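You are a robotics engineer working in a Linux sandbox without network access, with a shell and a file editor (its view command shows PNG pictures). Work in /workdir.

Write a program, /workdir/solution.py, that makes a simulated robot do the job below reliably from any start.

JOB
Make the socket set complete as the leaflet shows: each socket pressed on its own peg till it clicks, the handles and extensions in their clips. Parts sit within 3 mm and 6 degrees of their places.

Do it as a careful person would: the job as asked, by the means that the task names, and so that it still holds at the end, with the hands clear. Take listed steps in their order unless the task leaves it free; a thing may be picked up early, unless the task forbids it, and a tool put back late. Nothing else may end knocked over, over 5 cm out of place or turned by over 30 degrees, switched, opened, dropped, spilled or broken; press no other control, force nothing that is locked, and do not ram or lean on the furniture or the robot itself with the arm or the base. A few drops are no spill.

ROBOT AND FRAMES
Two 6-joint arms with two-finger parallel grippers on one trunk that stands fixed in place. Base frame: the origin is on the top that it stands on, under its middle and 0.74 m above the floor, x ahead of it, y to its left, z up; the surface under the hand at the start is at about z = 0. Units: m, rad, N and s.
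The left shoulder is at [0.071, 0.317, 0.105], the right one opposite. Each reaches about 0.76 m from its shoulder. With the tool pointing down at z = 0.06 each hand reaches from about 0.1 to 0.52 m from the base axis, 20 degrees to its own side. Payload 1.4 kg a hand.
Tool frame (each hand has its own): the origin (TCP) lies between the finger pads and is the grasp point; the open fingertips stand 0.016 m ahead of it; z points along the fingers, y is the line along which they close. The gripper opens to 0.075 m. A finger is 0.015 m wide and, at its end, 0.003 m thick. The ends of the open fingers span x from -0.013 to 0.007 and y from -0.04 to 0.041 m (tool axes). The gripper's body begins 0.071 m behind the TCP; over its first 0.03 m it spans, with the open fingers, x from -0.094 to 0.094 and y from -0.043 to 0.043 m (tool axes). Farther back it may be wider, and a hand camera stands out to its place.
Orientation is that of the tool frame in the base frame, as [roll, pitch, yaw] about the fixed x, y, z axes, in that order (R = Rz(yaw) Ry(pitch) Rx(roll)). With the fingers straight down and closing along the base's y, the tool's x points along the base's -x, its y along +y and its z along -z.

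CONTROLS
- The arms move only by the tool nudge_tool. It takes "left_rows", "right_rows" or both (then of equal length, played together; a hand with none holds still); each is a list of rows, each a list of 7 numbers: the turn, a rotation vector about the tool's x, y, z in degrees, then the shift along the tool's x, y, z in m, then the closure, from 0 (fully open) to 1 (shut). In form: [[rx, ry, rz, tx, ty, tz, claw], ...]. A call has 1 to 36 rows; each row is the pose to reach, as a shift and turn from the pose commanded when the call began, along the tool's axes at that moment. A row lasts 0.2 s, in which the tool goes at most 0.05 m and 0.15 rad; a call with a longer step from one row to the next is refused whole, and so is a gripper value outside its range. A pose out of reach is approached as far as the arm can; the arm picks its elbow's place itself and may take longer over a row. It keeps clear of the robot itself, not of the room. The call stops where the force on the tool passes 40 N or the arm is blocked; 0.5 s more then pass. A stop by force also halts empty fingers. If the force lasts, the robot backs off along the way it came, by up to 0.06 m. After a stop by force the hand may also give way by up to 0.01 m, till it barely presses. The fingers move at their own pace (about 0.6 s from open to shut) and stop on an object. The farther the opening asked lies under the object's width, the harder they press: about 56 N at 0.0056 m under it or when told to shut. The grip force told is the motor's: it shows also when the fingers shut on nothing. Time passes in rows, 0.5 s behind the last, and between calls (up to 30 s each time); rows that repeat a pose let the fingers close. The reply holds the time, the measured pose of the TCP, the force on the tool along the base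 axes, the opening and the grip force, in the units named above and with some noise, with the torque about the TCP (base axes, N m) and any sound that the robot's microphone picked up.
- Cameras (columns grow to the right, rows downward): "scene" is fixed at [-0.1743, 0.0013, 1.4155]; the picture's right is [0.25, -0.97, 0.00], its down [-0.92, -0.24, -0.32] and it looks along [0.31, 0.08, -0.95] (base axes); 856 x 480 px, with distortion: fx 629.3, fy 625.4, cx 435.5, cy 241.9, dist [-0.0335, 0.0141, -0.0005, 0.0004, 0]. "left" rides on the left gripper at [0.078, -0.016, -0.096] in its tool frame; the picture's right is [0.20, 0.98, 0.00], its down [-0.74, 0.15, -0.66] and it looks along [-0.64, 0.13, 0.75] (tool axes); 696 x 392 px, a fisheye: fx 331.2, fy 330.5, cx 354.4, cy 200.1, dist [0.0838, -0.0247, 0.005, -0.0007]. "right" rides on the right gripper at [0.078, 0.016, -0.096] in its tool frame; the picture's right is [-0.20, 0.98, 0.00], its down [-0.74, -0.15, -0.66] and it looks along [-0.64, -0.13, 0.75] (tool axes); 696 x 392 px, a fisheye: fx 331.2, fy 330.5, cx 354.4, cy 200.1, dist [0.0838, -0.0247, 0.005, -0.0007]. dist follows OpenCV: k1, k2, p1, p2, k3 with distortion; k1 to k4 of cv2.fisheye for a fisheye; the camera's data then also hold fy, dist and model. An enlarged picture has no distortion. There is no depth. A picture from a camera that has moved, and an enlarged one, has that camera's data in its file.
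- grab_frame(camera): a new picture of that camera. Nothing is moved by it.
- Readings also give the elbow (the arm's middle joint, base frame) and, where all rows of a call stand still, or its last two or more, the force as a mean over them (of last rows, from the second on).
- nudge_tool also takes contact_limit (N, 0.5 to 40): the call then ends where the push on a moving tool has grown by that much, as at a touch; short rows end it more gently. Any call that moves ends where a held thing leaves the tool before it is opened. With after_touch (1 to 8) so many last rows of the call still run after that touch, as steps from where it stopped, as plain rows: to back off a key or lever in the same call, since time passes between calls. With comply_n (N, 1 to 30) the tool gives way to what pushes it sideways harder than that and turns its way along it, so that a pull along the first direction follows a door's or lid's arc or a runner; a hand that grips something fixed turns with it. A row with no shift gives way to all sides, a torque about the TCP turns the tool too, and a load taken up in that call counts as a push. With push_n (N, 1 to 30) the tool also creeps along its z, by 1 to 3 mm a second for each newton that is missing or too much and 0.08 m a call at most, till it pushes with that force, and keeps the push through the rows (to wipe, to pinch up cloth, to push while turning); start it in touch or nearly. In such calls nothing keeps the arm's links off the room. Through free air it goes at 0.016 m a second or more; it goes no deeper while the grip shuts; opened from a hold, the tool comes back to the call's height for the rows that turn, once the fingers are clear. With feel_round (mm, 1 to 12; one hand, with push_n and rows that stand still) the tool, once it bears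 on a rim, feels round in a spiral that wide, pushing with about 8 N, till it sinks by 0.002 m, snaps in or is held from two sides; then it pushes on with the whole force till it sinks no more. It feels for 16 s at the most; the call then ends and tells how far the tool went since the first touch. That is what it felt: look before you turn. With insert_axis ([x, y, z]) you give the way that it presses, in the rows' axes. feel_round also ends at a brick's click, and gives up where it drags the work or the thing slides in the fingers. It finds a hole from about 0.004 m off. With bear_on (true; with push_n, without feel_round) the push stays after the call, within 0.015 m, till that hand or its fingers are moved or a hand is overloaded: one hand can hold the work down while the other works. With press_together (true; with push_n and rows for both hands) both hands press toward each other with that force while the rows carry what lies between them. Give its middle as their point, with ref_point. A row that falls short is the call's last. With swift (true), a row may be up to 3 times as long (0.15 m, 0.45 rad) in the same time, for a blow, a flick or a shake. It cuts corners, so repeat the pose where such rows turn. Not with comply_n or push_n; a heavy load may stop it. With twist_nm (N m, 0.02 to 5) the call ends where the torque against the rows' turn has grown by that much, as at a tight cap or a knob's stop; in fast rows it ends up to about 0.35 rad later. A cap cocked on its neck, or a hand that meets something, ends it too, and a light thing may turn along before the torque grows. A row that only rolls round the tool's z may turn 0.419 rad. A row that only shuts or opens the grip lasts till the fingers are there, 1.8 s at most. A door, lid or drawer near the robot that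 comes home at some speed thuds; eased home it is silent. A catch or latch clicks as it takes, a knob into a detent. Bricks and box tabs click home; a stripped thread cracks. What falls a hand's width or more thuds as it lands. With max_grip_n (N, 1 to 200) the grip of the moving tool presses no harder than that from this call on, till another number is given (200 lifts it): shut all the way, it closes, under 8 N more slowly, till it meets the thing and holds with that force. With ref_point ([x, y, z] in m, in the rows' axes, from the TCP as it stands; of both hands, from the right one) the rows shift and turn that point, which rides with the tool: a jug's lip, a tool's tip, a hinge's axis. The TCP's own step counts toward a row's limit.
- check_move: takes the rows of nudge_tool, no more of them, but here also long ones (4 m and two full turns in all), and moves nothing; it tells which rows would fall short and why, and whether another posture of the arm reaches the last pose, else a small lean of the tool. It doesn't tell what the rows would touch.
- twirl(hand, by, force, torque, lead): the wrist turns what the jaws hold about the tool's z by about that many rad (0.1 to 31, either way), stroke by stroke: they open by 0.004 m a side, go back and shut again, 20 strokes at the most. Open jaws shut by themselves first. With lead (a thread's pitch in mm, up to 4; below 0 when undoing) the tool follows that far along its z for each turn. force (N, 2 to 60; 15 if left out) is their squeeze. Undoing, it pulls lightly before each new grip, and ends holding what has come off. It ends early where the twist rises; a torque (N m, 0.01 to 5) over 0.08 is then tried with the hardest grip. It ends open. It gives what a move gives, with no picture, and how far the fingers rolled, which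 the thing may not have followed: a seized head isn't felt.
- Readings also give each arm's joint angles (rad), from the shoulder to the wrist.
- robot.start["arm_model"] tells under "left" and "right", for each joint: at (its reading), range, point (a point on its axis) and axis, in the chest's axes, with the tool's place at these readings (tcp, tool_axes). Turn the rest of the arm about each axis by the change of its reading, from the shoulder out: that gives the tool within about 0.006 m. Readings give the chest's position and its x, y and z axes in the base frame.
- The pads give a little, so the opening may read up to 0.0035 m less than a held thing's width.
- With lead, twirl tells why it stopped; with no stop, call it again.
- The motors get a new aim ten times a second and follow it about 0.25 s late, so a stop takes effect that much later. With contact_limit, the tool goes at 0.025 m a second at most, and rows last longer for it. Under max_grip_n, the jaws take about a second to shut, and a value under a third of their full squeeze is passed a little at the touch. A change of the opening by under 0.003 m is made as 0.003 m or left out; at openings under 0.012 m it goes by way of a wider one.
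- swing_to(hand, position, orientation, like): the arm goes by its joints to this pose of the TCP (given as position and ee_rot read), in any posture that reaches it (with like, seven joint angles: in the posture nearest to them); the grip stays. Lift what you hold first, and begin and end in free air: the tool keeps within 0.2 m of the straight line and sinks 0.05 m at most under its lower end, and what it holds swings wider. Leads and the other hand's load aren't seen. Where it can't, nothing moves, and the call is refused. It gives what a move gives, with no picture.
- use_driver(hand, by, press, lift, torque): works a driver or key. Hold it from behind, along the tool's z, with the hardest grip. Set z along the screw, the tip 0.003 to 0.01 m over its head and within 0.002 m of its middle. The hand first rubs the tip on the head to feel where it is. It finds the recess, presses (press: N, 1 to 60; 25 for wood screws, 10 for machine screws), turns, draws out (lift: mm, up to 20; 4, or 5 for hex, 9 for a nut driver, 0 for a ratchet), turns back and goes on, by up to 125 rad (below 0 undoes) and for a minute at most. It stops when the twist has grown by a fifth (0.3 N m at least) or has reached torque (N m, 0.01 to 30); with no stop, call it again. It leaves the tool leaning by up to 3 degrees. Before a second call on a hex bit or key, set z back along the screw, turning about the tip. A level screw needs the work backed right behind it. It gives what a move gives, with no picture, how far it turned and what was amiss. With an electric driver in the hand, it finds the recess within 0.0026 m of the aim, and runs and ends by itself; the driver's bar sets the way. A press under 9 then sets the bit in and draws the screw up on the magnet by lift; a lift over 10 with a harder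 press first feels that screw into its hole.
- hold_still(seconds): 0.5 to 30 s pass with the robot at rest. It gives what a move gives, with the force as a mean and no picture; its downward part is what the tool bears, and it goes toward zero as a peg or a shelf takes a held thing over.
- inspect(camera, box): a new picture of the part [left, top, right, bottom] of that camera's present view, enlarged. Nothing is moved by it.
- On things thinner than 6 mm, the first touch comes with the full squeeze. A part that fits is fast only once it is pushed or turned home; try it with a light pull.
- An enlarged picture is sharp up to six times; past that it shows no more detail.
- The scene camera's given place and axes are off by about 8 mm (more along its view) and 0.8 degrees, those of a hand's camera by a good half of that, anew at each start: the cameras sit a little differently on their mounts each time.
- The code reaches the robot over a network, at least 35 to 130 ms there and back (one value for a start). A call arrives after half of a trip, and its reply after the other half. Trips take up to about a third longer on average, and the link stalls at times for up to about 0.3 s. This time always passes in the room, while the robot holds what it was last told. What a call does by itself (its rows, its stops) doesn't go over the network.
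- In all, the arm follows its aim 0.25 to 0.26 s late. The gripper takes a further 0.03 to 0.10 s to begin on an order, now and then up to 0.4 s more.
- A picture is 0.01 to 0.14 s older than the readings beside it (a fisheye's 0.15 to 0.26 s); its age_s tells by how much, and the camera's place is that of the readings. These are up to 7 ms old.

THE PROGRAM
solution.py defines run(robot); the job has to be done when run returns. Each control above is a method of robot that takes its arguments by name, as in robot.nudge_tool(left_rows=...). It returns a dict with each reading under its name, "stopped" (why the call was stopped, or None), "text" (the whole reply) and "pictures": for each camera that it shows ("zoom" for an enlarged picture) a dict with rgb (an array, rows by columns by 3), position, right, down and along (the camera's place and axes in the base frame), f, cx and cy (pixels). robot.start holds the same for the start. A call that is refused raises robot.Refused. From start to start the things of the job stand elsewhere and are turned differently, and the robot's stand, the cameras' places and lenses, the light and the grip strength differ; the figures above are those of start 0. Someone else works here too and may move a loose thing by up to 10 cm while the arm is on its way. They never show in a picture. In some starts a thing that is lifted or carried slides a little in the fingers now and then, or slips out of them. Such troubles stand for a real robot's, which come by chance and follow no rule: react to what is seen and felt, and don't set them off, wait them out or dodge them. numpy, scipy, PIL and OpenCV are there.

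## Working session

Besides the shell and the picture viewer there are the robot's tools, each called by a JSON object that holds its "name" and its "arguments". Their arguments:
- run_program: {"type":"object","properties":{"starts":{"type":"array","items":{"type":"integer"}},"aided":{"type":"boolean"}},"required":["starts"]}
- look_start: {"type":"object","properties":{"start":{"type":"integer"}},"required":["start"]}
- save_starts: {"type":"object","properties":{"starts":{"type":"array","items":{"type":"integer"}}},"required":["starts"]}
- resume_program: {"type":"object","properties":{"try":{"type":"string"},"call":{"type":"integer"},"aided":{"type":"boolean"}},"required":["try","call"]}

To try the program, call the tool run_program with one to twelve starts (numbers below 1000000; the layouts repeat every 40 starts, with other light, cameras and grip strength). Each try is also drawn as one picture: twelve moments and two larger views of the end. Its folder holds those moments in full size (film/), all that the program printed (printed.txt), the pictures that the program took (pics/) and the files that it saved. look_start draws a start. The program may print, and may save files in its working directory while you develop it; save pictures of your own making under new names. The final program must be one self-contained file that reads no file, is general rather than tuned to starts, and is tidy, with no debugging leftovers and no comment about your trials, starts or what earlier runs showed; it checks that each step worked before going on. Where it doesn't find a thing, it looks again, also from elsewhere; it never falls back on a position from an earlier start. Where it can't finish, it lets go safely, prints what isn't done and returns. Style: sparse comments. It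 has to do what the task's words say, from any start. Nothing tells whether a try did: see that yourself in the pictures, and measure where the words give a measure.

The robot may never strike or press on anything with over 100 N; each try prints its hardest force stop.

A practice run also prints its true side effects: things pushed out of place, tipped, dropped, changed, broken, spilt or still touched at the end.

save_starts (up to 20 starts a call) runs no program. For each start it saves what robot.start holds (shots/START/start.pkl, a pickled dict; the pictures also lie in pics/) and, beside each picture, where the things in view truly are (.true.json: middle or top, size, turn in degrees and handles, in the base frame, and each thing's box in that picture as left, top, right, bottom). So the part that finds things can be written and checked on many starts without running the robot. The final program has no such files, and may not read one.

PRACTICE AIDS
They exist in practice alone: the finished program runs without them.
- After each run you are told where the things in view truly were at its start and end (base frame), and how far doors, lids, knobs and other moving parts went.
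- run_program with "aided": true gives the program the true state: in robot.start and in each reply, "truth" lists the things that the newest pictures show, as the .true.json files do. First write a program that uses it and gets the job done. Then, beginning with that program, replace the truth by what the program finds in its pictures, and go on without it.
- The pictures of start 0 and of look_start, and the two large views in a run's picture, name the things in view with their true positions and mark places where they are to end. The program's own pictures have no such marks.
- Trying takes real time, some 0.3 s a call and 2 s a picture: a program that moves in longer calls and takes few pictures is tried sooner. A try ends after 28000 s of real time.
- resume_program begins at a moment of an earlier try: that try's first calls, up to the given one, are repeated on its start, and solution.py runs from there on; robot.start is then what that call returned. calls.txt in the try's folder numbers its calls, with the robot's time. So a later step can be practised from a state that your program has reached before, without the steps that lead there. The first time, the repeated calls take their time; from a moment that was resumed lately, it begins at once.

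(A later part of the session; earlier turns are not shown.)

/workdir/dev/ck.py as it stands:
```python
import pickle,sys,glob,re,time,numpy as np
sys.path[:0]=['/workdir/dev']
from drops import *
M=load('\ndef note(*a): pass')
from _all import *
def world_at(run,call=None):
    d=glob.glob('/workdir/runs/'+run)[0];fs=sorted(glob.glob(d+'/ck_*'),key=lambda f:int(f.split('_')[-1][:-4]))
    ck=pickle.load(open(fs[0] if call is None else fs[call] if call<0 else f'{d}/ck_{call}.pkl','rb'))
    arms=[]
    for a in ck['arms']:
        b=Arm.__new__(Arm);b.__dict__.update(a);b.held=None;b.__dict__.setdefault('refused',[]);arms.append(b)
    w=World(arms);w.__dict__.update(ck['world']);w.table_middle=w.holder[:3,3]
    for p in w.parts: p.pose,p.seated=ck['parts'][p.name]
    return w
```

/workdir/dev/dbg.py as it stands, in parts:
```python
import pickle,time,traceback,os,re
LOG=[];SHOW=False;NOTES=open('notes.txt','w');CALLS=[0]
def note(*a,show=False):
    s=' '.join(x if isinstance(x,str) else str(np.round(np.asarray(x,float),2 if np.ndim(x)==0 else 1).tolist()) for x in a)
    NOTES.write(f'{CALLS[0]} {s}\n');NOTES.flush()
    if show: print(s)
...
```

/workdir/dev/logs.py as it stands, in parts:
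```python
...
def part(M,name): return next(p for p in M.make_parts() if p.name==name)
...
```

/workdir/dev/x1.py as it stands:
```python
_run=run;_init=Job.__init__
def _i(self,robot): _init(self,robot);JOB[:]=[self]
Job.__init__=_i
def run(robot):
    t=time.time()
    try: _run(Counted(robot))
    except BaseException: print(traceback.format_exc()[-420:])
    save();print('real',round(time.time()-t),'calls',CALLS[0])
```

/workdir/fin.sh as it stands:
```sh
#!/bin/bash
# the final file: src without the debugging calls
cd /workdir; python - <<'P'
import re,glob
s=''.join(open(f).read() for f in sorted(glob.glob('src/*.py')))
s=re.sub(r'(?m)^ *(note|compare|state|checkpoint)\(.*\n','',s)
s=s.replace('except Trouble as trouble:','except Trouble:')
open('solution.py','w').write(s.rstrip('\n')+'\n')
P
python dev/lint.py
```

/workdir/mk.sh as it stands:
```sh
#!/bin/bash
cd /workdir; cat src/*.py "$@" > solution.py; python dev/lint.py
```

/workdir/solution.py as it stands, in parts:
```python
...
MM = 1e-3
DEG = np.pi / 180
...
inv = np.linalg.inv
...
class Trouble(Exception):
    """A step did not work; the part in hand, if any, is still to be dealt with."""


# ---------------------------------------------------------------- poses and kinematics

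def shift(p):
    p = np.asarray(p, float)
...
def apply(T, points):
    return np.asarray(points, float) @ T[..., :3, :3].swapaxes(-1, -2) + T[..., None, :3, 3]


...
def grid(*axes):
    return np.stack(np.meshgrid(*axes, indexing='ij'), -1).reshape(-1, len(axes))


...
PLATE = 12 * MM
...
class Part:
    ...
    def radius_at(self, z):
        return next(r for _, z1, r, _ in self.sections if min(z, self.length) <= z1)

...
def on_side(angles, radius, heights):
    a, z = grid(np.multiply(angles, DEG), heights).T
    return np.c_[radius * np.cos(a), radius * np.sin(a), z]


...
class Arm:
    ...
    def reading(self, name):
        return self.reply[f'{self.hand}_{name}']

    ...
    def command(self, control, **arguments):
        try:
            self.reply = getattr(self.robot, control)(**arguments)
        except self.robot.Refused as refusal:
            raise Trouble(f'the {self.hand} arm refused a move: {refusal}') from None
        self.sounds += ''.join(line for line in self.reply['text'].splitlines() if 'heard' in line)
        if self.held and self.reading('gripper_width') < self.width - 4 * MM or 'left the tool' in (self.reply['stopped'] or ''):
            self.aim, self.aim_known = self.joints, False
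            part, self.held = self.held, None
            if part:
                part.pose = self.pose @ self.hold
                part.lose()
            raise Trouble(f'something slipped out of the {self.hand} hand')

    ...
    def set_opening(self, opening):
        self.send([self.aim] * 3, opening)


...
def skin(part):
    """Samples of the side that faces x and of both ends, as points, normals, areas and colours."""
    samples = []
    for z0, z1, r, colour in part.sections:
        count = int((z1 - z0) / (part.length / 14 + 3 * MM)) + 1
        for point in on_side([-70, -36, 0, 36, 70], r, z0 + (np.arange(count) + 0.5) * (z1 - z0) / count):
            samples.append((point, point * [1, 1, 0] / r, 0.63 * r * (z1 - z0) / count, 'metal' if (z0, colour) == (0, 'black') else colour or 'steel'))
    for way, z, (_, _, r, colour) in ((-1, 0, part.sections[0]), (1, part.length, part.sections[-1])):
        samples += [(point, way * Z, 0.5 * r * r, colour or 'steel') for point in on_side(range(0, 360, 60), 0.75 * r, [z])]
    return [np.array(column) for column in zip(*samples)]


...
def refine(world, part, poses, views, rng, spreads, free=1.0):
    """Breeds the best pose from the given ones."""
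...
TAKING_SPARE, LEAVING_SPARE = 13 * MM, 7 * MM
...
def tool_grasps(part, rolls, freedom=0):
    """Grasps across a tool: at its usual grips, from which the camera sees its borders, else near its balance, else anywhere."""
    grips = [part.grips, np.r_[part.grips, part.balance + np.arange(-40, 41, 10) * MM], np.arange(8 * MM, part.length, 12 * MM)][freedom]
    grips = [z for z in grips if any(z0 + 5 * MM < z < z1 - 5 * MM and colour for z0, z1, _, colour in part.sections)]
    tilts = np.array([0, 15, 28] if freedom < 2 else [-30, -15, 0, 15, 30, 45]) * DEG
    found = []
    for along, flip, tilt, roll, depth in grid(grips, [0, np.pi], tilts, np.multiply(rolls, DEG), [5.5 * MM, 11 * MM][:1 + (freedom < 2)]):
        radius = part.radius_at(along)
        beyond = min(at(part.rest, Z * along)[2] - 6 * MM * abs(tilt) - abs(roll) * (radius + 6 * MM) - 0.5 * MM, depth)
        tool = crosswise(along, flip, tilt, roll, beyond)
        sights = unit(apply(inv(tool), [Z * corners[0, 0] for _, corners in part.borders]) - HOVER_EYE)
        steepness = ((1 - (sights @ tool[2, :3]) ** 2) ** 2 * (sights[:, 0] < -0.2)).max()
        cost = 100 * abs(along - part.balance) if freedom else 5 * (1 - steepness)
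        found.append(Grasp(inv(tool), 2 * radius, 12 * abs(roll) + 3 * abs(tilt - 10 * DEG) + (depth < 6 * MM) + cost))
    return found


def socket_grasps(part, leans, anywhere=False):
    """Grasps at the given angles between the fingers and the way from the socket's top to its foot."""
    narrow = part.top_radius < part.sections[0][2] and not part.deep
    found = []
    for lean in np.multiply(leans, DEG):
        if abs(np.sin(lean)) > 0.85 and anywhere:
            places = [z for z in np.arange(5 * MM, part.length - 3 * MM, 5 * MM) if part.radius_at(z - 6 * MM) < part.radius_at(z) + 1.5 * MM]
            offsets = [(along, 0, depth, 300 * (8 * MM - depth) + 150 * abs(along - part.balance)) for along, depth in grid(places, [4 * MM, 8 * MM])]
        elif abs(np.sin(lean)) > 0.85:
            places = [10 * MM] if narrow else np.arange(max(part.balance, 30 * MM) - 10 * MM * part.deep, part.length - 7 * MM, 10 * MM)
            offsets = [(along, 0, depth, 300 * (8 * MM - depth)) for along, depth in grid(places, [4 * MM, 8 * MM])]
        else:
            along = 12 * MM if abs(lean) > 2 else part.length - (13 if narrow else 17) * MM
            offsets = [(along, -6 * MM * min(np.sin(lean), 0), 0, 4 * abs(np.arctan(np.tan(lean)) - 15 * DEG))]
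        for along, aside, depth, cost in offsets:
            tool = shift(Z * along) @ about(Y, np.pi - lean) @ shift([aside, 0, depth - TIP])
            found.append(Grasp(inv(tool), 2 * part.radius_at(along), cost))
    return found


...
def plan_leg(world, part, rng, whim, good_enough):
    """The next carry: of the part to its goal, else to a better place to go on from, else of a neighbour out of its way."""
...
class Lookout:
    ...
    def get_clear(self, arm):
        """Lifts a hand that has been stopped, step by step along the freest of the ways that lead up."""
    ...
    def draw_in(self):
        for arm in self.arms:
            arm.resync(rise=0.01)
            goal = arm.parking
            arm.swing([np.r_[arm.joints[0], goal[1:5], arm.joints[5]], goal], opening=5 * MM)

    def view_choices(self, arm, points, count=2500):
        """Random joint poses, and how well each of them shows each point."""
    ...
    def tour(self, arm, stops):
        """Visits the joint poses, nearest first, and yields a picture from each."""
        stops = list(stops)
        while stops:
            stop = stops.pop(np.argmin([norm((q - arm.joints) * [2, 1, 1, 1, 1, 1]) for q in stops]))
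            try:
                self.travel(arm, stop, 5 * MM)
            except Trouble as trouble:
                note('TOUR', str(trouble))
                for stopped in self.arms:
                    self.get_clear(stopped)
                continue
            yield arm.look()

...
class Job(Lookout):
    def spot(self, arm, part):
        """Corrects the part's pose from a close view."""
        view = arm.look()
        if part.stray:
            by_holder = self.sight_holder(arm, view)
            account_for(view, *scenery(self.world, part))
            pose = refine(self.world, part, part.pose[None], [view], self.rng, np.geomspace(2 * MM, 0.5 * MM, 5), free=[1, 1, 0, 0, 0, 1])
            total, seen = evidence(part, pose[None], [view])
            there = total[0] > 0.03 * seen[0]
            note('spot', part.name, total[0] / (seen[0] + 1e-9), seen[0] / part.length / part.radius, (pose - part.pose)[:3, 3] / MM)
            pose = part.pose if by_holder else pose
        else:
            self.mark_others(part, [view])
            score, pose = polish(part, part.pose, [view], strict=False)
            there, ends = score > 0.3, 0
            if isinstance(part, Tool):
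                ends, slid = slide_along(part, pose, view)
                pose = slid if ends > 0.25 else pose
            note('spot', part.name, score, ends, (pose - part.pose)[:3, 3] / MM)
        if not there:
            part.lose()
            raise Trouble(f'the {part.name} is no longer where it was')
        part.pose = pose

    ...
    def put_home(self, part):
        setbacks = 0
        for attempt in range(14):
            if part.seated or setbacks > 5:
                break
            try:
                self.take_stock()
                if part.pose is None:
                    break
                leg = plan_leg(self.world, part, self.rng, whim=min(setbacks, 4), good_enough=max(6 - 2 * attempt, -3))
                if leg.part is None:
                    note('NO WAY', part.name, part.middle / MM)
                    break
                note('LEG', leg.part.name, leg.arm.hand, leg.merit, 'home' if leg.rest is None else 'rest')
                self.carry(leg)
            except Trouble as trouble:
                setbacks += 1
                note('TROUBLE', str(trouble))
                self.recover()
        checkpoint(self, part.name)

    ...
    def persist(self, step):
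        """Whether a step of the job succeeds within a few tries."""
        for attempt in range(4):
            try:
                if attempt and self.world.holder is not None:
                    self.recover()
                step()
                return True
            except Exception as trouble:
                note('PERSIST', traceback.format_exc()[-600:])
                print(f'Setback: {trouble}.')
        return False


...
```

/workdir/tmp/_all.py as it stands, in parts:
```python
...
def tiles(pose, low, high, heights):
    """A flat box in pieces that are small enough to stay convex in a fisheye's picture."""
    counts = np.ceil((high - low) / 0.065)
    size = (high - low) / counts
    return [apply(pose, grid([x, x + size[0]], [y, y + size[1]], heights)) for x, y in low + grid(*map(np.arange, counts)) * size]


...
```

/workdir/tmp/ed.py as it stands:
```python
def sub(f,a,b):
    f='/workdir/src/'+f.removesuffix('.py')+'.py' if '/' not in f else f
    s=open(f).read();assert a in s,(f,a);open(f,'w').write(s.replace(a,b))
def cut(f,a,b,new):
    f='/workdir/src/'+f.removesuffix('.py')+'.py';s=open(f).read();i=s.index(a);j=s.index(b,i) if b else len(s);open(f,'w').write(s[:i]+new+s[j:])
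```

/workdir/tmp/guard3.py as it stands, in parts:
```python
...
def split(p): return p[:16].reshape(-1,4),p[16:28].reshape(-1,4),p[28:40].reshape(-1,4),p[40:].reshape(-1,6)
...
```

```bash
cd /workdir && cat > tmp/e5.py <<'E'
import sys;sys.path.insert(0,'tmp')
from ed import *
sub('i_job',"there, ends = score > 0.3, 0","there = score > 0.3")
sub('i_job',"note('spot', part.name, score, ends, ","note('spot', part.name, score, ")
sub('i_job',"""                note('TROUBLE', str(trouble))
""","""                note('TROUBLE', str(trouble))
                report(trouble)
""")
sub('h_look',"""                note('TOUR', str(trouble))
""","""                note('TOUR', str(trouble))
                report(trouble)
""")
sub('i_job',"""                print(f'Setback: {trouble}.')
""","""                report(trouble)
""")
sub('a_geom','''still to be dealt with."""
''','''still to be dealt with."""


def report(trouble):
    print(f'Setback: {trouble}.')
''')
sub('e_arm',"""raise Trouble(f'something slipped out of the {self.hand} hand')""","""raise Trouble(f'the {part.name if part else "load"} slipped out of the {self.hand} hand')""")
sub('/workdir/fin.sh',"s=s.replace('except Trouble as trouble:','except Trouble:')\n","")
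sub('/workdir/dev/dbg.py',"LOG=[];SHOW=False;","def report(trouble): pass\nLOG=[];")
E
python tmp/e5.py; ./fin.sh; wc solution.py; awk 'length>140' solution.py | wc -l; awk 'length>130' solution.py | wc -l; awk 'length>120' solution.py | wc -l; grep -n "traceback\|note(\|compare(\|state(\|checkpoint" solution.py; python -m pyflakes solution.py 2>&1 | head; python - <<'E'
import ast
t=ast.parse(open('/workdir/solution.py').read())
for f in ast.walk(t):
    if isinstance(f,ast.FunctionDef):
        st={n.id for n in ast.walk(f) if isinstance(n,ast.Name) and isinstance(n.ctx,ast.Store)}|{a.arg for a in f.args.args}
        ld={n.id for n in ast.walk(f) if isinstance(n,ast.Name) and isinstance(n.ctx,ast.Load)}
        if st-ld-{'_','self'}: print(f.name,st-ld-{'_','self'})
E
```

```text
unused: []
  2144  13583 106449 solution.py
10
22
56
python3.13: No module named pyflakes
```

```bash
cd /workdir && grep -n '.\{131,\}' src/*.py | grep -v "note("
```

```text
src/b_model.py:14:              plate=[(28, 29, 30), (42, 43, 44), (50, 52, 53)], rim=[(12, 25, 55), (45, 80, 140)], table=[(60, 34, 27), (125, 75, 63), (165, 120, 110)],
src/b_model.py:54:        return np.array([(z1 - z0) * np.pi * r * r * (1.5e4 if 'grip' in str(colour) else 5e4) for z0, z1, r, colour in self.sections])
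src/b_model.py:108:        self.mounts = [(at(self.home, Z * z) - Z * 7.5 * MM, np.array([4 * MM, self.radius_at(z) + 4.7 * MM, 12 * MM])) for z in self.clips]
src/b_model.py:109:        self.mounts += [(at(self.home, Z * z) - Z * 10.5 * MM, np.array([1.5, 8, 8]) * MM) for z in (-3.3 * MM, self.length + 3.3 * MM)]
src/e_arm.py:158:        torques = [(frame[..., :3, :3] @ axis * np.cross(point - frame[..., :3, 3], force)).sum(-1) for frame, axis in zip(frames, AXES)]
src/f_world.py:107:    half = np.array([(-1, y - 2, -3, 15), (-35, y - 3, -59, 32), (0, y + 16, -55, 14), (-55, 31, -77, 17), (-5, 38, -75, 9), (-47, 6, -177, 32)])
src/f_world.py:113:        distances += [rounded_box(-3, -77, 20, 83, 24, 21).distance(points) - spare, rounded_box(-9, 22, 8, 0, 23, 46).distance(turned) - spare,
src/f_zstray.py:14:    flat += [('bar' if colour == 'steel' else colour, apply(holder, grid([u0 * MM, u1 * MM], np.array([v - width / 2, v + width / 2]) * MM, [PLATE])))
src/f_zstray.py:24:                     (part.colour, apply(home, cylinder(ring + 1.5 * MM, [0]))), ('plate', apply(home, cylinder(ring - 1.5 * MM, [0])))]
src/f_zstray.py:39:    for distance, (colour, points) in [(9, piece) for piece in flat] + sorted(zip(distances, standing), key=lambda item: -item[0]):
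src/f_zstray.py:56:            samples.append((point, point * [1, 1, 0] / r, 0.63 * r * (z1 - z0) / count, 'metal' if (z0, colour) == (0, 'black') else colour or 'steel'))
src/f_zstray.py:83:        total[k] += np.nansum(weight * (like * (1 - view.explained[y, x]) - sure * (0.5 * (1 - like) + 0.1 * (colours == 'steel'))), 1)
src/g_plan.py:36:    grips = [part.grips, np.r_[part.grips, part.balance + np.arange(-40, 41, 10) * MM], np.arange(8 * MM, part.length, 12 * MM)][freedom]
src/g_plan.py:40:    for along, flip, tilt, roll, depth in grid(grips, [0, np.pi], tilts, np.multiply(rolls, DEG), [5.5 * MM, 11 * MM][:1 + (freedom < 2)]):
src/g_plan.py:57:            places = [z for z in np.arange(5 * MM, part.length - 3 * MM, 5 * MM) if part.radius_at(z - 6 * MM) < part.radius_at(z) + 1.5 * MM]
src/g_plan.py:58:            offsets = [(along, 0, depth, 300 * (8 * MM - depth) + 150 * abs(along - part.balance)) for along, depth in grid(places, [4 * MM, 8 * MM])]
src/g_plan.py:60:            places = [10 * MM] if narrow else np.arange(max(part.balance, 30 * MM) - 10 * MM * part.deep, part.length - 7 * MM, 10 * MM)
src/g_plan.py:74:        return part.rest, tool_grasps(part, [0, -12, 12, -30, 30], max(freedom, 1)) if freedom or part.stray else tool_grasps(part, [0, -12, 12])
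src/h_look.py:86:        solids = [solid for other in world.parts if other is not part and other.pose is not None for _, solid in part_solids(other, other.pose)]
src/i_job.py:16:            pose = refine(self.world, part, part.pose[None], [view], self.rng, np.geomspace(2 * MM, 0.5 * MM, 5), free=[1, 1, 0, 0, 0, 1])
src/i_job.py:166:        grasps = [Grasp(inv(crosswise(ratchet.drive[2], flip, tilt, 0, -11 * MM - 5 * MM * tilt)), ratchet.drive_width + 10 * MM, 8 * tilt)
src/i_job.py:243:            usable = [(merits[0] + 4 * self.rng.random(), place, tools[0]) for place, (merits, tools) in zip(places, choices) if merits[0] > TIGHT]
```

```bash
cd /workdir && cat > tmp/e6.py <<'E'
import sys;sys.path.insert(0,'tmp')
from ed import *
sub('b_model',"(45, 80, 140)], table=","(45, 80, 140)],\n              table=")
sub('b_model',"(1.5e4 if 'grip' in str(colour) else 5e4) for z0","(1.5e4 if 'grip' in str(colour) else 5e4)\n                         for z0")
sub('b_model',"4.7 * MM, 12 * MM])) for z in self.clips]","4.7 * MM, 12 * MM]))\n                       for z in self.clips]")
sub('b_model',"np.array([1.5, 8, 8]) * MM) for z in","np.array([1.5, 8, 8]) * MM)\n                        for z in")
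sub('e_arm',"force)).sum(-1) for frame","force)).sum(-1)\n                   for frame")
sub('f_world',"(0, y + 16, -55, 14), (-55","(0, y + 16, -55, 14),\n                     (-55")
sub('f_world',"distance(points) - spare, rounded_box","distance(points) - spare,\n                      rounded_box")
sub('f_zstray',"""    flat += [('bar' if colour == 'steel' else colour, apply(holder, grid([u0 * MM, u1 * MM], np.array([v - width / 2, v + width / 2]) * MM, [PLATE])))
""","""    flat += [('bar' if colour == 'steel' else colour,
              apply(holder, grid([u0, u1], [v - width / 2, v + width / 2], [PLATE / MM]) * MM))
""")
sub('f_zstray',"[0]))), ('plate'","[0]))),\n                     ('plate'")
sub('f_zstray',"""    for distance, (colour, points) in [(9, piece) for piece in flat] + sorted(zip(distances, standing), key=lambda item: -item[0]):
""","""    far_to_near = [(9, piece) for piece in flat] + sorted(zip(distances, standing), key=lambda item: -item[0])
    for distance, (colour, points) in far_to_near:
""")
sub('f_zstray',"""        for point in on_side([-70, -36, 0, 36, 70], r, z0 + (np.arange(count) + 0.5) * (z1 - z0) / count):
            samples.append((point, point * [1, 1, 0] / r, 0.63 * r * (z1 - z0) / count, 'metal' if (z0, colour) == (0, 'black') else colour or 'steel'))
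""","""        finish = 'metal' if (z0, colour) == (0, 'black') else colour or 'steel'
        for point in on_side([-70, -36, 0, 36, 70], r, z0 + (np.arange(count) + 0.5) * (z1 - z0) / count):
            samples.append((point, point * [1, 1, 0] / r, 0.63 * r * (z1 - z0) / count, finish))
""")
sub('f_zstray',"""        total[k] += np.nansum(weight * (like * (1 - view.explained[y, x]) - sure * (0.5 * (1 - like) + 0.1 * (colours == 'steel'))), 1)
""","""        against = sure * (0.5 * (1 - like) + 0.1 * (colours == 'steel'))
        total[k] += np.nansum(weight * (like * (1 - view.explained[y, x]) - against), 1)
""")
cut('g_plan','    grips = [part.grips, np.r_','        radius = part.radius_at(along)','''    grips, tilts, depths = part.grips, [0, 15, 28], [5.5 * MM, 11 * MM]
    if freedom == 1:
        grips = np.r_[grips, part.balance + np.arange(-40, 41, 10) * MM]
    elif freedom == 2:
        grips, tilts, depths = np.arange(8 * MM, part.length, 12 * MM), [-30, -15, 0, 15, 30, 45], [5.5 * MM]
    grips = [z for z in grips if any(z0 + 5 * MM < z < z1 - 5 * MM and colour for z0, z1, _, colour in part.sections)]
    found = []
    for along, flip, tilt, roll, depth in grid(grips, [0, np.pi], np.multiply(tilts, DEG), np.multiply(rolls, DEG), depths):
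''')
cut('g_plan','def socket_grasps(','        else:\n            along = 12','''def socket_grasps(part, leans, anywhere=False):
    """Grasps at the given angles between the fingers and the way from the socket's top to its foot."""
    narrow = part.top_radius < part.sections[0][2] and not part.deep
    places = np.arange(max(part.balance, 30 * MM) - 10 * MM * part.deep, part.length - 7 * MM, 10 * MM)
    if anywhere:
        places = [z for z in np.arange(5 * MM, part.length - 3 * MM, 5 * MM)
                  if part.radius_at(z - 6 * MM) < part.radius_at(z) + 1.5 * MM]
    elif narrow:
        places = [10 * MM]
    found = []
    for lean in np.multiply(leans, DEG):
        if abs(np.sin(lean)) > 0.85:
            offsets = [(along, 0, depth, 300 * (8 * MM - depth) + 150 * anywhere * abs(along - part.balance))
                       for along, depth in grid(places, [4 * MM, 8 * MM])]
''')
sub('g_plan',"""        return part.rest, tool_grasps(part, [0, -12, 12, -30, 30], max(freedom, 1)) if freedom or part.stray else tool_grasps(part, [0, -12, 12])
""","""        freedom = max(freedom, part.stray)
        return part.rest, tool_grasps(part, [0, -12, 12, -30, 30] if freedom else [0, -12, 12], freedom)
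""")
sub('h_look',"other.pose is not None for _, solid","other.pose is not None\n                  for _, solid")
sub('i_job',"""            pose = refine(self.world, part, part.pose[None], [view], self.rng, np.geomspace(2 * MM, 0.5 * MM, 5), free=[1, 1, 0, 0, 0, 1])
""","""            spreads = np.geomspace(2 * MM, 0.5 * MM, 5)
            pose = refine(self.world, part, part.pose[None], [view], self.rng, spreads, free=[1, 1, 0, 0, 0, 1])
""")
sub('i_job',"-11 * MM - 5 * MM * tilt)), ratchet.drive_width","-11 * MM - 5 * MM * tilt)),\n                        ratchet.drive_width")
sub('i_job',"place, tools[0]) for place,","place, tools[0])\n                      for place,")
E
python tmp/e6.py; ./mk.sh dev/dbg.py dev/x1.py;  (timeout 560 python dev/smoke.py 5 0.12 "red,deep blue,ratchet,short" & timeout 560 python dev/smoke.py 16 0.15 "teal,deep green,spinner,grey"; wait); cat > tmp/g2.py <<'E'
import sys;sys.path[:0]=['dev']
from ck import *
w=world_at('056_start136',859);p=w.parts[18];l=plan_leg(w,p,np.random.default_rng(0),0,6);print(l.merit,l.arm.hand,inv(l.grasp.hold)[:3].round(3),l.rest[:3,3])
E
python tmp/g2.py; ./fin.sh; grep -c '.\{131,\}' solution.py
```

```text
unused: []
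Setback: the deep green socket slipped out of the left hand.
Setback: the left arm stopped: force.
The set is complete.
left [] calls 277 61 s Counter({'TROUBLE the deep green socket slipped out of t': 1, 'TROUBLE the left arm stopped: force': 1}) []
Setback: the left arm stopped: force.
Setback: the red socket is no longer where it was.
Setback: the right arm stopped: force.
Setback: the short extension is no longer where it was.
Setback: the short extension slipped out of the right hand.
Setback: the short extension slipped out of the left hand.
Setback: the ratchet handle is no longer where it was.
Setback: the ratchet handle slipped out of the left hand.
Setback: the left arm stopped: force.
The set is complete.
left [] calls 819 226 s Counter({'TROUBLE the short extension slipped out of the': 2, 'TROUBLE the left arm stopped: force': 1, 'TROUBLE the red socket is no longer where it w': 1, 'TROUBLE the right arm stopped: force': 1, 'TROUBLE the short extension is no longer where': 1, 'TROUBLE the ratchet handle is no longer where ': 1, 'TROUBLE the ratchet handle slipped out of the ': 1}) ['_all.py", line 882, in follow\n    self.send(aims + aims[-1:], opening)\n    ~~~~~~~~~^^^^^^^^^^^^^^^^^^^^^^^^^^^\n  File "/workdir/tmp/_all.py", line 857, in send\n    raise Trouble(f\'the {self.hand} arm stopped: {self.reply["stopped"] or "short of its aim"}\')\n_all.Trouble: the left arm stopped: force\n']
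3.519383313650831 right [[ 0.259 -0.    -0.966  0.01 ]
 [ 0.     1.     0.     0.   ]
 [ 0.966  0.     0.259  0.004]] [ 0.20901887 -0.55546483  0.013     ]
unused: []
0
```

```bash
cd /workdir && cat > tmp/e7.py <<'E'
import sys;sys.path.insert(0,'tmp')
from ed import *
sub('i_job','''        for arm in self.arms:
            self.get_clear(arm)
            for _ in range(3):''','''        for arm in self.arms:
            if arm.opening == 0 and not arm.held:
                with suppress(Trouble):
                    arm.set_opening(arm.reading('gripper_width') + LEAVING_SPARE)
            self.get_clear(arm)
            for _ in range(3):''')
E
python tmp/e7.py; ./mk.sh dev/dbg.py dev/x1.py; timeout 300 python dev/smoke.py 5 0.12 "red,deep blue,ratchet,short" | tail -2 | cut -c1-300; ./bk.sh fin1; ./fin.sh; cp solution.py bak/final1.py; tail -50 solution.py
```

```text
unused: []
The set is complete.
left [] calls 783 217 s Counter({'TROUBLE the left arm stopped: force': 2, 'TROUBLE the right arm stopped: force': 2, 'TROUBLE the short extension is no longer where': 2, 'TROUBLE the short extension slipped out of the': 2, 'TROUBLE the red socket is no longer where it w': 1}) []
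unused: []
                    break
                self.carry(leg)
            except Trouble as trouble:
                setbacks += 1
                report(trouble)
                self.recover()

    def complete(self):
        for _ in range(4):
            for part in self.world.parts:
                part.missing = False
                self.put_home(part)
            for part in self.world.parts:
                if isinstance(part, Ratchet) and part.seated:
                    self.square_up(part)
                if isinstance(part, Tool) and part.seated:
                    self.check_tool(part)
            if all(part.seated for part in self.world.parts):
                break

    def withdraw(self):
        """Parks the arms, the one at the holder turned away from it."""
        world = self.world
        self.recover()
        arm = min(self.arms, key=lambda a: norm((a.base - world.holder)[:2, 3]))
        poses = arm.parking + np.outer(np.linspace(-1.3, 1.3, 9), np.eye(6)[0])
        poses = poses[world.slack(arm, poses, arm.opening, wary=True) > 0.03]
        self.travel(arm, max([arm.parking, *poses], key=lambda q: norm((arm.pose_for(q) - world.holder)[:2, 3])))

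    def persist(self, step):
        """Whether a step of the job succeeds within a few tries."""
        for attempt in range(4):
            try:
                if attempt and self.world.holder is not None:
                    self.recover()
                step()
                return True
            except Exception as trouble:
                report(trouble)
        return False


def run(robot):
    job = Job(robot)
    if job.persist(job.survey):
        job.persist(job.complete)
    if job.world.holder is not None and not job.persist(job.withdraw):
        print('Not done: the hands are not back at rest.')
    missing = [part.name for part in job.world.parts if not part.seated]
    print(f'Not done: {", ".join(missing)}.' if missing else 'The set is complete.')
```

{"name": "run_program", "arguments": {"starts": [300,307,314,321,328,335]}}

```text
start 300: the program ran to its end; ended at 1108 s after 594 calls; force stops 0; side effects: none; picture: runs/057_start300/film.png
truly, at the start (base frame, m): socket holder middle [0.331, -0.22, 0.018], turned -88.0 degrees; ratchet handle middle [0.367, 0.27, 0.017], turned -9.0 degrees; short extension middle [0.368, -0.548, 0.01], turned -104.0 degrees; long extension middle [0.193, -0.666, 0.009], turned -20.0 degrees; spinner handle middle [0.426, 0.117, 0.013], turned -88.0 degrees; red-banded socket middle [0.101, 0.002, 0.021], turned -57.0 degrees; orange-banded socket middle [0.14, -0.544, 0.021], turned -38.0 degrees; yellow-banded socket middle [0.278, 0.094, 0.021], turned 71.0 degrees; green-banded socket middle [0.274, -0.516, 0.021], turned 70.0 degrees; teal-banded socket middle [0.352, 0.148, 0.019], turned -114.0 degrees; blue-banded socket middle [0.17, -0.432, 0.019], turned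 -77.0 degrees; purple-banded socket middle [0.168, 0.076, 0.019], turned 7.0 degrees; pink-banded socket middle [0.433, -0.454, 0.019], turned 136.0 degrees; brown-banded socket middle [0.218, 0.09, 0.019], turned -50.0 degrees; white-banded socket middle [0.202, -0.519, 0.019], turned -31.0 degrees; black-banded socket middle [0.219, 0.145, 0.019], turned 142.0 degrees
truly, at the end (base frame, m): socket holder middle [0.331, -0.22, 0.018], turned -88.0 degrees; ratchet handle middle [0.29, -0.165, 0.036], turned -88.0 degrees; short extension middle [0.297, -0.344, 0.031], turned -87.0 degrees; long extension middle [0.243, -0.133, 0.031], turned -88.0 degrees; spinner handle middle [0.251, -0.309, 0.031], turned -88.0 degrees; red-banded socket middle [0.403, -0.066, 0.033], turned 57.0 degrees; orange-banded socket middle [0.406, -0.12, 0.033], turned 111.0 degrees; yellow-banded socket middle [0.407, -0.171, 0.033], turned 78.0 degrees; green-banded socket middle [0.409, -0.217, 0.033], turned 168.0 degrees; teal-banded socket middle [0.41, -0.261, 0.032], turned -106.0 degrees; blue-banded socket middle [0.412, -0.301, 0.031], turned -68.0 degrees; purple-banded socket middle [0.413, -0.337, 0.031], turned -124.0 degrees; pink-banded socket middle [0.414, -0.371, 0.031], turned 95.0 degrees; brown-banded socket middle [0.339, -0.067, 0.031], turned -41.0 degrees; white-banded socket middle [0.341, -0.111, 0.031], turned 75.0 degrees; black-banded socket middle [0.343, -0.154, 0.031], turned 97.0 degrees
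Setback: the right arm stopped: short of its aim.
The set is complete.

start 307: the program ran to its end; ended at 1023 s after 547 calls; force stops 0; side effects: none; picture: runs/057_start307/film.png
truly, at the start (base frame, m): socket holder middle [0.337, 0.194, 0.018], turned -92.0 degrees; ratchet handle middle [0.359, 0.655, 0.017], turned 21.0 degrees; short extension middle [0.451, -0.127, 0.01], turned -80.0 degrees; long extension middle [0.349, -0.286, 0.009], turned 29.0 degrees; spinner handle middle [0.462, 0.487, 0.013], turned -100.0 degrees; red-banded socket middle [0.132, 0.42, 0.021], turned -68.0 degrees; orange-banded socket middle [0.115, -0.098, 0.021], turned -41.0 degrees; yellow-banded socket middle [0.278, 0.491, 0.021], turned 76.0 degrees; green-banded socket middle [0.281, -0.112, 0.021], turned 72.0 degrees; teal-banded socket middle [0.387, 0.541, 0.019], turned -127.0 degrees; blue-banded socket middle [0.082, 0.055, 0.019], turned -90.0 degrees; purple-banded socket middle [0.164, 0.484, 0.019], turned -29.0 degrees; pink-banded socket middle [0.371, -0.05, 0.019], turned 151.0 degrees; brown-banded socket middle [0.217, 0.502, 0.019], turned -57.0 degrees; white-banded socket middle [0.196, -0.125, 0.019], turned -49.0 degrees; black-banded socket middle [0.212, 0.44, 0.019], turned 133.0 degrees
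truly, at the end (base frame, m): socket holder middle [0.337, 0.194, 0.018], turned -92.0 degrees; ratchet handle middle [0.3, 0.252, 0.036], turned -91.0 degrees; short extension middle [0.295, 0.073, 0.031], turned -91.0 degrees; long extension middle [0.256, 0.286, 0.031], turned -92.0 degrees; spinner handle middle [0.251, 0.11, 0.031], turned -92.0 degrees; red-banded socket middle [0.419, 0.343, 0.033], turned -68.0 degrees; orange-banded socket middle [0.418, 0.289, 0.033], turned -11.0 degrees; yellow-banded socket middle [0.416, 0.238, 0.033], turned -15.0 degrees; green-banded socket middle [0.415, 0.192, 0.033], turned 72.0 degrees; teal-banded socket middle [0.414, 0.148, 0.031], turned 141.0 degrees; blue-banded socket middle [0.413, 0.108, 0.031], turned -71.0 degrees; purple-banded socket middle [0.412, 0.072, 0.031], turned -149.0 degrees; pink-banded socket middle [0.411, 0.037, 0.031], turned -170.0 degrees; brown-banded socket middle [0.355, 0.346, 0.031], turned -98.0 degrees; white-banded socket middle [0.354, 0.302, 0.031], turned 19.0 degrees; black-banded socket middle [0.353, 0.259, 0.031], turned 71.0 degrees
The set is complete.

start 314: the program ran to its end; ended at 1224 s after 630 calls; force stops 0; side effects: none; picture: runs/057_start314/film.png
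truly, at the start (base frame, m): socket holder middle [0.334, 0.094, 0.018], turned -88.0 degrees; ratchet handle middle [0.247, 0.527, 0.017], turned -5.0 degrees; short extension middle [0.459, -0.265, 0.01], turned -99.0 degrees; long extension middle [0.283, -0.389, 0.009], turned -27.0 degrees; spinner handle middle [0.466, 0.419, 0.013], turned -84.0 degrees; red-banded socket middle [0.152, 0.29, 0.021], turned -88.0 degrees; orange-banded socket middle [0.16, -0.304, 0.021], turned -18.0 degrees; yellow-banded socket middle [0.275, 0.387, 0.021], turned 65.0 degrees; green-banded socket middle [0.272, -0.232, 0.021], turned 74.0 degrees; teal-banded socket middle [0.4, 0.385, 0.019], turned -152.0 degrees; blue-banded socket middle [0.153, -0.158, 0.019], turned -78.0 degrees; pink-banded socket middle [0.341, -0.173, 0.019], turned 136.0 degrees; brown-banded socket middle [0.202, 0.436, 0.019], turned -56.0 degrees; white-banded socket middle [0.29, -0.164, 0.019], turned -60.0 degrees; black-banded socket middle [0.341, 0.467, 0.019], turned 90.0 degrees; grey-banded socket middle [0.339, -0.29, 0.019], turned 93.0 degrees
truly, at the end (base frame, m): socket holder middle [0.334, 0.094, 0.018], turned -88.0 degrees; ratchet handle middle [0.293, 0.149, 0.036], turned -88.0 degrees; short extension middle [0.301, -0.03, 0.031], turned -88.0 degrees; long extension middle [0.246, 0.18, 0.031], turned -88.0 degrees; spinner handle middle [0.254, 0.004, 0.031], turned -88.0 degrees; red-banded socket middle [0.406, 0.248, 0.033], turned -103.0 degrees; orange-banded socket middle [0.408, 0.194, 0.033], turned 19.0 degrees; yellow-banded socket middle [0.41, 0.143, 0.033], turned -15.0 degrees; green-banded socket middle [0.412, 0.097, 0.033], turned 134.0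 degrees; teal-banded socket middle [0.414, 0.054, 0.031], turned 138.0 degrees; blue-banded socket middle [0.415, 0.013, 0.031], turned -28.0 degrees; purple-banded socket middle [0.417, -0.023, 0.031], turned -110.0 degrees; pink-banded socket middle [0.418, -0.058, 0.031], turned -173.0 degrees; brown-banded socket middle [0.342, 0.247, 0.031], turned -105.0 degrees; white-banded socket middle [0.344, 0.203, 0.031], turned -8.0 degrees; black-banded socket middle [0.346, 0.16, 0.031], turned 29.0 degrees
Setback: the red socket has shifted in the fingers.
Setback: the red socket is no longer where it was.
The set is complete.

start 321: the program ran to its end; ended at 1110 s after 567 calls; force stops 0; side effects: none; picture: runs/057_start321/film.png
truly, at the start (base frame, m): socket holder middle [0.294, -0.106, 0.018], turned -93.0 degrees; ratchet handle middle [0.389, 0.334, 0.017], turned 7.0 degrees; short extension middle [0.362, -0.453, 0.01], turned -116.0 degrees; long extension middle [0.361, -0.583, 0.009], turned 21.0 degrees; spinner handle middle [0.456, 0.196, 0.013], turned -108.0 degrees; red-banded socket middle [0.17, 0.132, 0.021], turned -83.0 degrees; orange-banded socket middle [0.099, -0.489, 0.021], turned 5.0 degrees; yellow-banded socket middle [0.284, 0.192, 0.021], turned 77.0 degrees; green-banded socket middle [0.29, -0.434, 0.021], turned 62.0 degrees; teal-banded socket middle [0.371, 0.267, 0.019], turned -113.0 degrees; blue-banded socket middle [0.223, -0.352, 0.019], turned -89.0 degrees; purple-banded socket middle [0.173, 0.262, 0.019], turned -19.0 degrees; pink-banded socket middle [0.451, -0.257, 0.019], turned 148.0 degrees; brown-banded socket middle [0.101, 0.134, 0.019], turned -30.0 degrees; white-banded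 socket middle [0.162, -0.386, 0.019], turned -26.0 degrees; black-banded socket middle [0.279, 0.244, 0.019], turned 91.0 degrees
truly, at the end (base frame, m): socket holder middle [0.294, -0.106, 0.018], turned -93.0 degrees; ratchet handle middle [0.258, -0.048, 0.036], turned -93.0 degrees; short extension middle [0.25, -0.228, 0.031], turned -93.0 degrees; long extension middle [0.215, -0.012, 0.031], turned -93.0 degrees; spinner handle middle [0.206, -0.188, 0.031], turned -93.0 degrees; red-banded socket middle [0.379, 0.041, 0.033], turned -69.0 degrees; orange-banded socket middle [0.376, -0.013, 0.033], turned 150.0 degrees; yellow-banded socket middle [0.374, -0.063, 0.033], turned 62.0 degrees; green-banded socket middle [0.372, -0.11, 0.033], turned 148.0 degrees; teal-banded socket middle [0.37, -0.153, 0.031], turned 161.0 degrees; blue-banded socket middle [0.368, -0.193, 0.031], turned 36.0 degrees; purple-banded socket middle [0.366, -0.23, 0.031], turned -122.0 degrees; pink-banded socket middle [0.364, -0.264, 0.031], turned 23.0 degrees; brown-banded socket middle [0.315, 0.045, 0.031], turned -64.0 degrees; white-banded socket middle [0.313, 0.002, 0.031], turned 99.0 degrees; black-banded socket middle [0.311, -0.041, 0.031], turned 57.0 degrees
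The set is complete.

start 328: the program ran to its end; ended at 1132 s after 601 calls; force stops 1, the hardest at 40 N; side effects: none; picture: runs/057_start328/film.png
truly, at the start (base frame, m): socket holder middle [0.338, -0.202, 0.018], turned -92.0 degrees; ratchet handle middle [0.296, 0.26, 0.017], turned 4.0 degrees; short extension middle [0.469, -0.527, 0.01], turned -61.0 degrees; long extension middle [0.294, -0.664, 0.009], turned 9.0 degrees; spinner handle middle [0.437, 0.105, 0.013], turned -108.0 degrees; red-banded socket middle [0.104, -0.052, 0.021], turned -89.0 degrees; orange-banded socket middle [0.099, -0.578, 0.021], turned -2.0 degrees; yellow-banded socket middle [0.278, 0.085, 0.021], turned 77.0 degrees; green-banded socket middle [0.285, -0.519, 0.021], turned 71.0 degrees; teal-banded socket middle [0.352, 0.192, 0.019], turned -132.0 degrees; blue-banded socket middle [0.171, -0.398, 0.019], turned -112.0 degrees; purple-banded socket middle [0.097, 0.091, 0.019], turned 20.0 degrees; pink-banded socket middle [0.444, -0.45, 0.019], turned 153.0 degrees; brown-banded socket middle [0.262, 0.142, 0.019], turned -41.0 degrees; white-banded socket middle [0.14, -0.5, 0.019], turned -45.0 degrees; black-banded socket middle [0.209, 0.135, 0.019], turned 72.0 degrees
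truly, at the end (base frame, m): socket holder middle [0.338, -0.202, 0.018], turned -92.0 degrees; ratchet handle middle [0.3, -0.145, 0.036], turned -92.0 degrees; short extension middle [0.296, -0.324, 0.031], turned -91.0 degrees; long extension middle [0.256, -0.111, 0.031], turned -92.0 degrees; spinner handle middle [0.252, -0.286, 0.031], turned -92.0 degrees; red-banded socket middle [0.42, -0.054, 0.033], turned -141.0 degrees; orange-banded socket middle [0.419, -0.108, 0.033], turned 147.0 degrees; yellow-banded socket middle [0.417, -0.158, 0.033], turned 76.0 degrees; green-banded socket middle [0.416, -0.205, 0.033], turned 169.0 degrees; teal-banded socket middle [0.415, -0.248, 0.031], turned -154.0 degrees; blue-banded socket middle [0.413, -0.288, 0.031], turned -94.0 degrees; purple-banded socket middle [0.413, -0.325, 0.032], turned -144.0 degrees; pink-banded socket middle [0.411, -0.359, 0.031], turned 102.0 degrees; brown-banded socket middle [0.356, -0.051, 0.031], turned -53.0 degrees; white-banded socket middle [0.355, -0.094, 0.031], turned 63.0 degrees; black-banded socket middle [0.354, -0.138, 0.031], turned 19.0 degrees
Setback: something is in the way of the teal socket.
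The set is complete.

start 335: the program ran to its end; ended at 1141 s after 566 calls; force stops 1, the hardest at 40 N; side effects: none; picture: runs/057_start335/film.png
truly, at the start (base frame, m): socket holder middle [0.276, -0.224, 0.018], turned -85.0 degrees; ratchet handle middle [0.245, 0.243, 0.017], turned -13.0 degrees; short extension middle [0.355, -0.583, 0.01], turned -83.0 degrees; long extension middle [0.323, -0.666, 0.009], turned -1.0 degrees; spinner handle middle [0.513, 0.058, 0.013], turned -115.0 degrees; red-banded socket middle [0.152, 0.02, 0.021], turned -71.0 degrees; orange-banded socket middle [0.096, -0.535, 0.021], turned 28.0 degrees; yellow-banded socket middle [0.279, 0.099, 0.021], turned 68.0 degrees; green-banded socket middle [0.3, -0.523, 0.021], turned 75.0 degrees; teal-banded socket middle [0.342, 0.152, 0.019], turned -137.0 degrees; blue-banded socket middle [0.168, -0.483, 0.019], turned -103.0 degrees; purple-banded socket middle [0.156, 0.088, 0.019], turned 19.0 degrees; pink-banded socket middle [0.368, -0.457, 0.019], turned -177.0 degrees; brown-banded socket middle [0.08, -0.038, 0.019], turned -12.0 degrees; white-banded socket middle [0.161, -0.533, 0.019], turned -72.0 degrees; black-banded socket middle [0.281, 0.161, 0.019], turned 118.0 degrees
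truly, at the end (base frame, m): socket holder middle [0.276, -0.224, 0.018], turned -85.0 degrees; ratchet handle middle [0.233, -0.171, 0.036], turned -85.0 degrees; short extension middle [0.25, -0.35, 0.031], turned -85.0 degrees; long extension middle [0.185, -0.143, 0.031], turned -86.0 degrees; spinner handle middle [0.201, -0.318, 0.031], turned -85.0 degrees; red-banded socket middle [0.341, -0.067, 0.033], turned -103.0 degrees; orange-banded socket middle [0.345, -0.121, 0.033], turned 177.0 degrees; yellow-banded socket middle [0.35, -0.171, 0.033], turned 65.0 degrees; green-banded socket middle [0.354, -0.218, 0.033], turned -178.0 degrees; teal-banded socket middle [0.358, -0.261, 0.032], turned -139.0 degrees; blue-banded socket middle [0.361, -0.301, 0.031], turned -96.0 degrees; purple-banded socket middle [0.365, -0.337, 0.031], turned -124.0 degrees; pink-banded socket middle [0.368, -0.371, 0.031], turned 154.0 degrees; brown-banded socket middle [0.277, -0.071, 0.031], turned -44.0 degrees; white-banded socket middle [0.281, -0.115, 0.031], turned 33.0 degrees; black-banded socket middle [0.285, -0.158, 0.031], turned 54.0 degrees
Setback: the pink socket is no longer where it was.
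The set is complete.
```

```bash
cd /workdir; ls runs/057_start328 runs/057_start328/film; ls runs/057_start328/pics | tail -4; grep -n -i "force\b\|stopp" runs/057_start328/calls.txt | cut -c1-260 | head; sed -n 200,204p runs/057_start328/calls.txt | cut -c1-300; python -c "
from PIL import Image;import glob
for f in sorted(glob.glob('runs/057_start328/film/*')): print(f,Image.open(f).size)" | tail -4
```

```text
runs/057_start328:
calls.txt
film
film.png
pics
printed.txt
solution.py

runs/057_start328/film:
00_0s.png
01_46s.png
02_73s.png
03_116s.png
04_168s.png
05_285s.png
06_358s.png
07_501s.png
08_702s.png
09_919s.png
10_1019s.png
11_1132s.png
650_right.json
650_right.png
652_right.json
652_right.png
200 401.5 s nudge_tool
201 408.3 s nudge_tool
202 408.4 s grab_frame
203 410.7 s nudge_tool
204 411.5 s swing_to
runs/057_start328/film/08_702s.png (640, 400)
runs/057_start328/film/09_919s.png (640, 400)
runs/057_start328/film/10_1019s.png (640, 400)
runs/057_start328/film/11_1132s.png (640, 400)
```

```bash
cd /workdir && cat > tmp/ends.py <<'E'
"""the holder as the last hand-camera pictures show it, one per run"""
import sys,glob,json,re,numpy as np,cv2
runs=sorted(glob.glob('runs/'+sys.argv[1]+'*'));tiles=[]
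for d in runs:
    im=cv2.imread(d+'/film.png');t=im[620:1000,0:640]
    fs=sorted(glob.glob(d+'/pics/*.png'),key=lambda f:int(f.split('/')[-1].split('_')[0]))[-8:]
    def colourful(f):
        h=cv2.cvtColor(cv2.imread(f),cv2.COLOR_BGR2HSV);m=(h[...,1]>110)&(h[...,2]>45)
        return min(((h[...,0]>a)&(h[...,0]<b)&m)[:330].sum() for a,b in((18,35),(50,80),(82,98),(100,115)))
    f=max(fs,key=colourful);t=cv2.imread(f);cv2.putText(t,d.split('_')[-1]+' '+f.split('/')[-1],(5,385),0,.6,(255,255,255),2);tiles.append(t)
while len(tiles)%2: tiles.append(0*tiles[0])
cv2.imwrite('tmp/a.png',np.vstack([np.hstack(tiles[i:i+2]) for i in range(0,len(tiles),2)]))
E
python tmp/ends.py 057; awk '{print $4}' runs/057_start328/calls.txt | sort | uniq -c; grep -n swing_to runs/057_start328/calls.txt | awk '{printf "%s ",$1}' | sed 's/[0-9]*://g'
```

```text
    117 grab_frame
     18 inspect
    453 nudge_tool
     13 swing_to
1 3 98 119 204 226 326 347 460 501 524 528 541 
```

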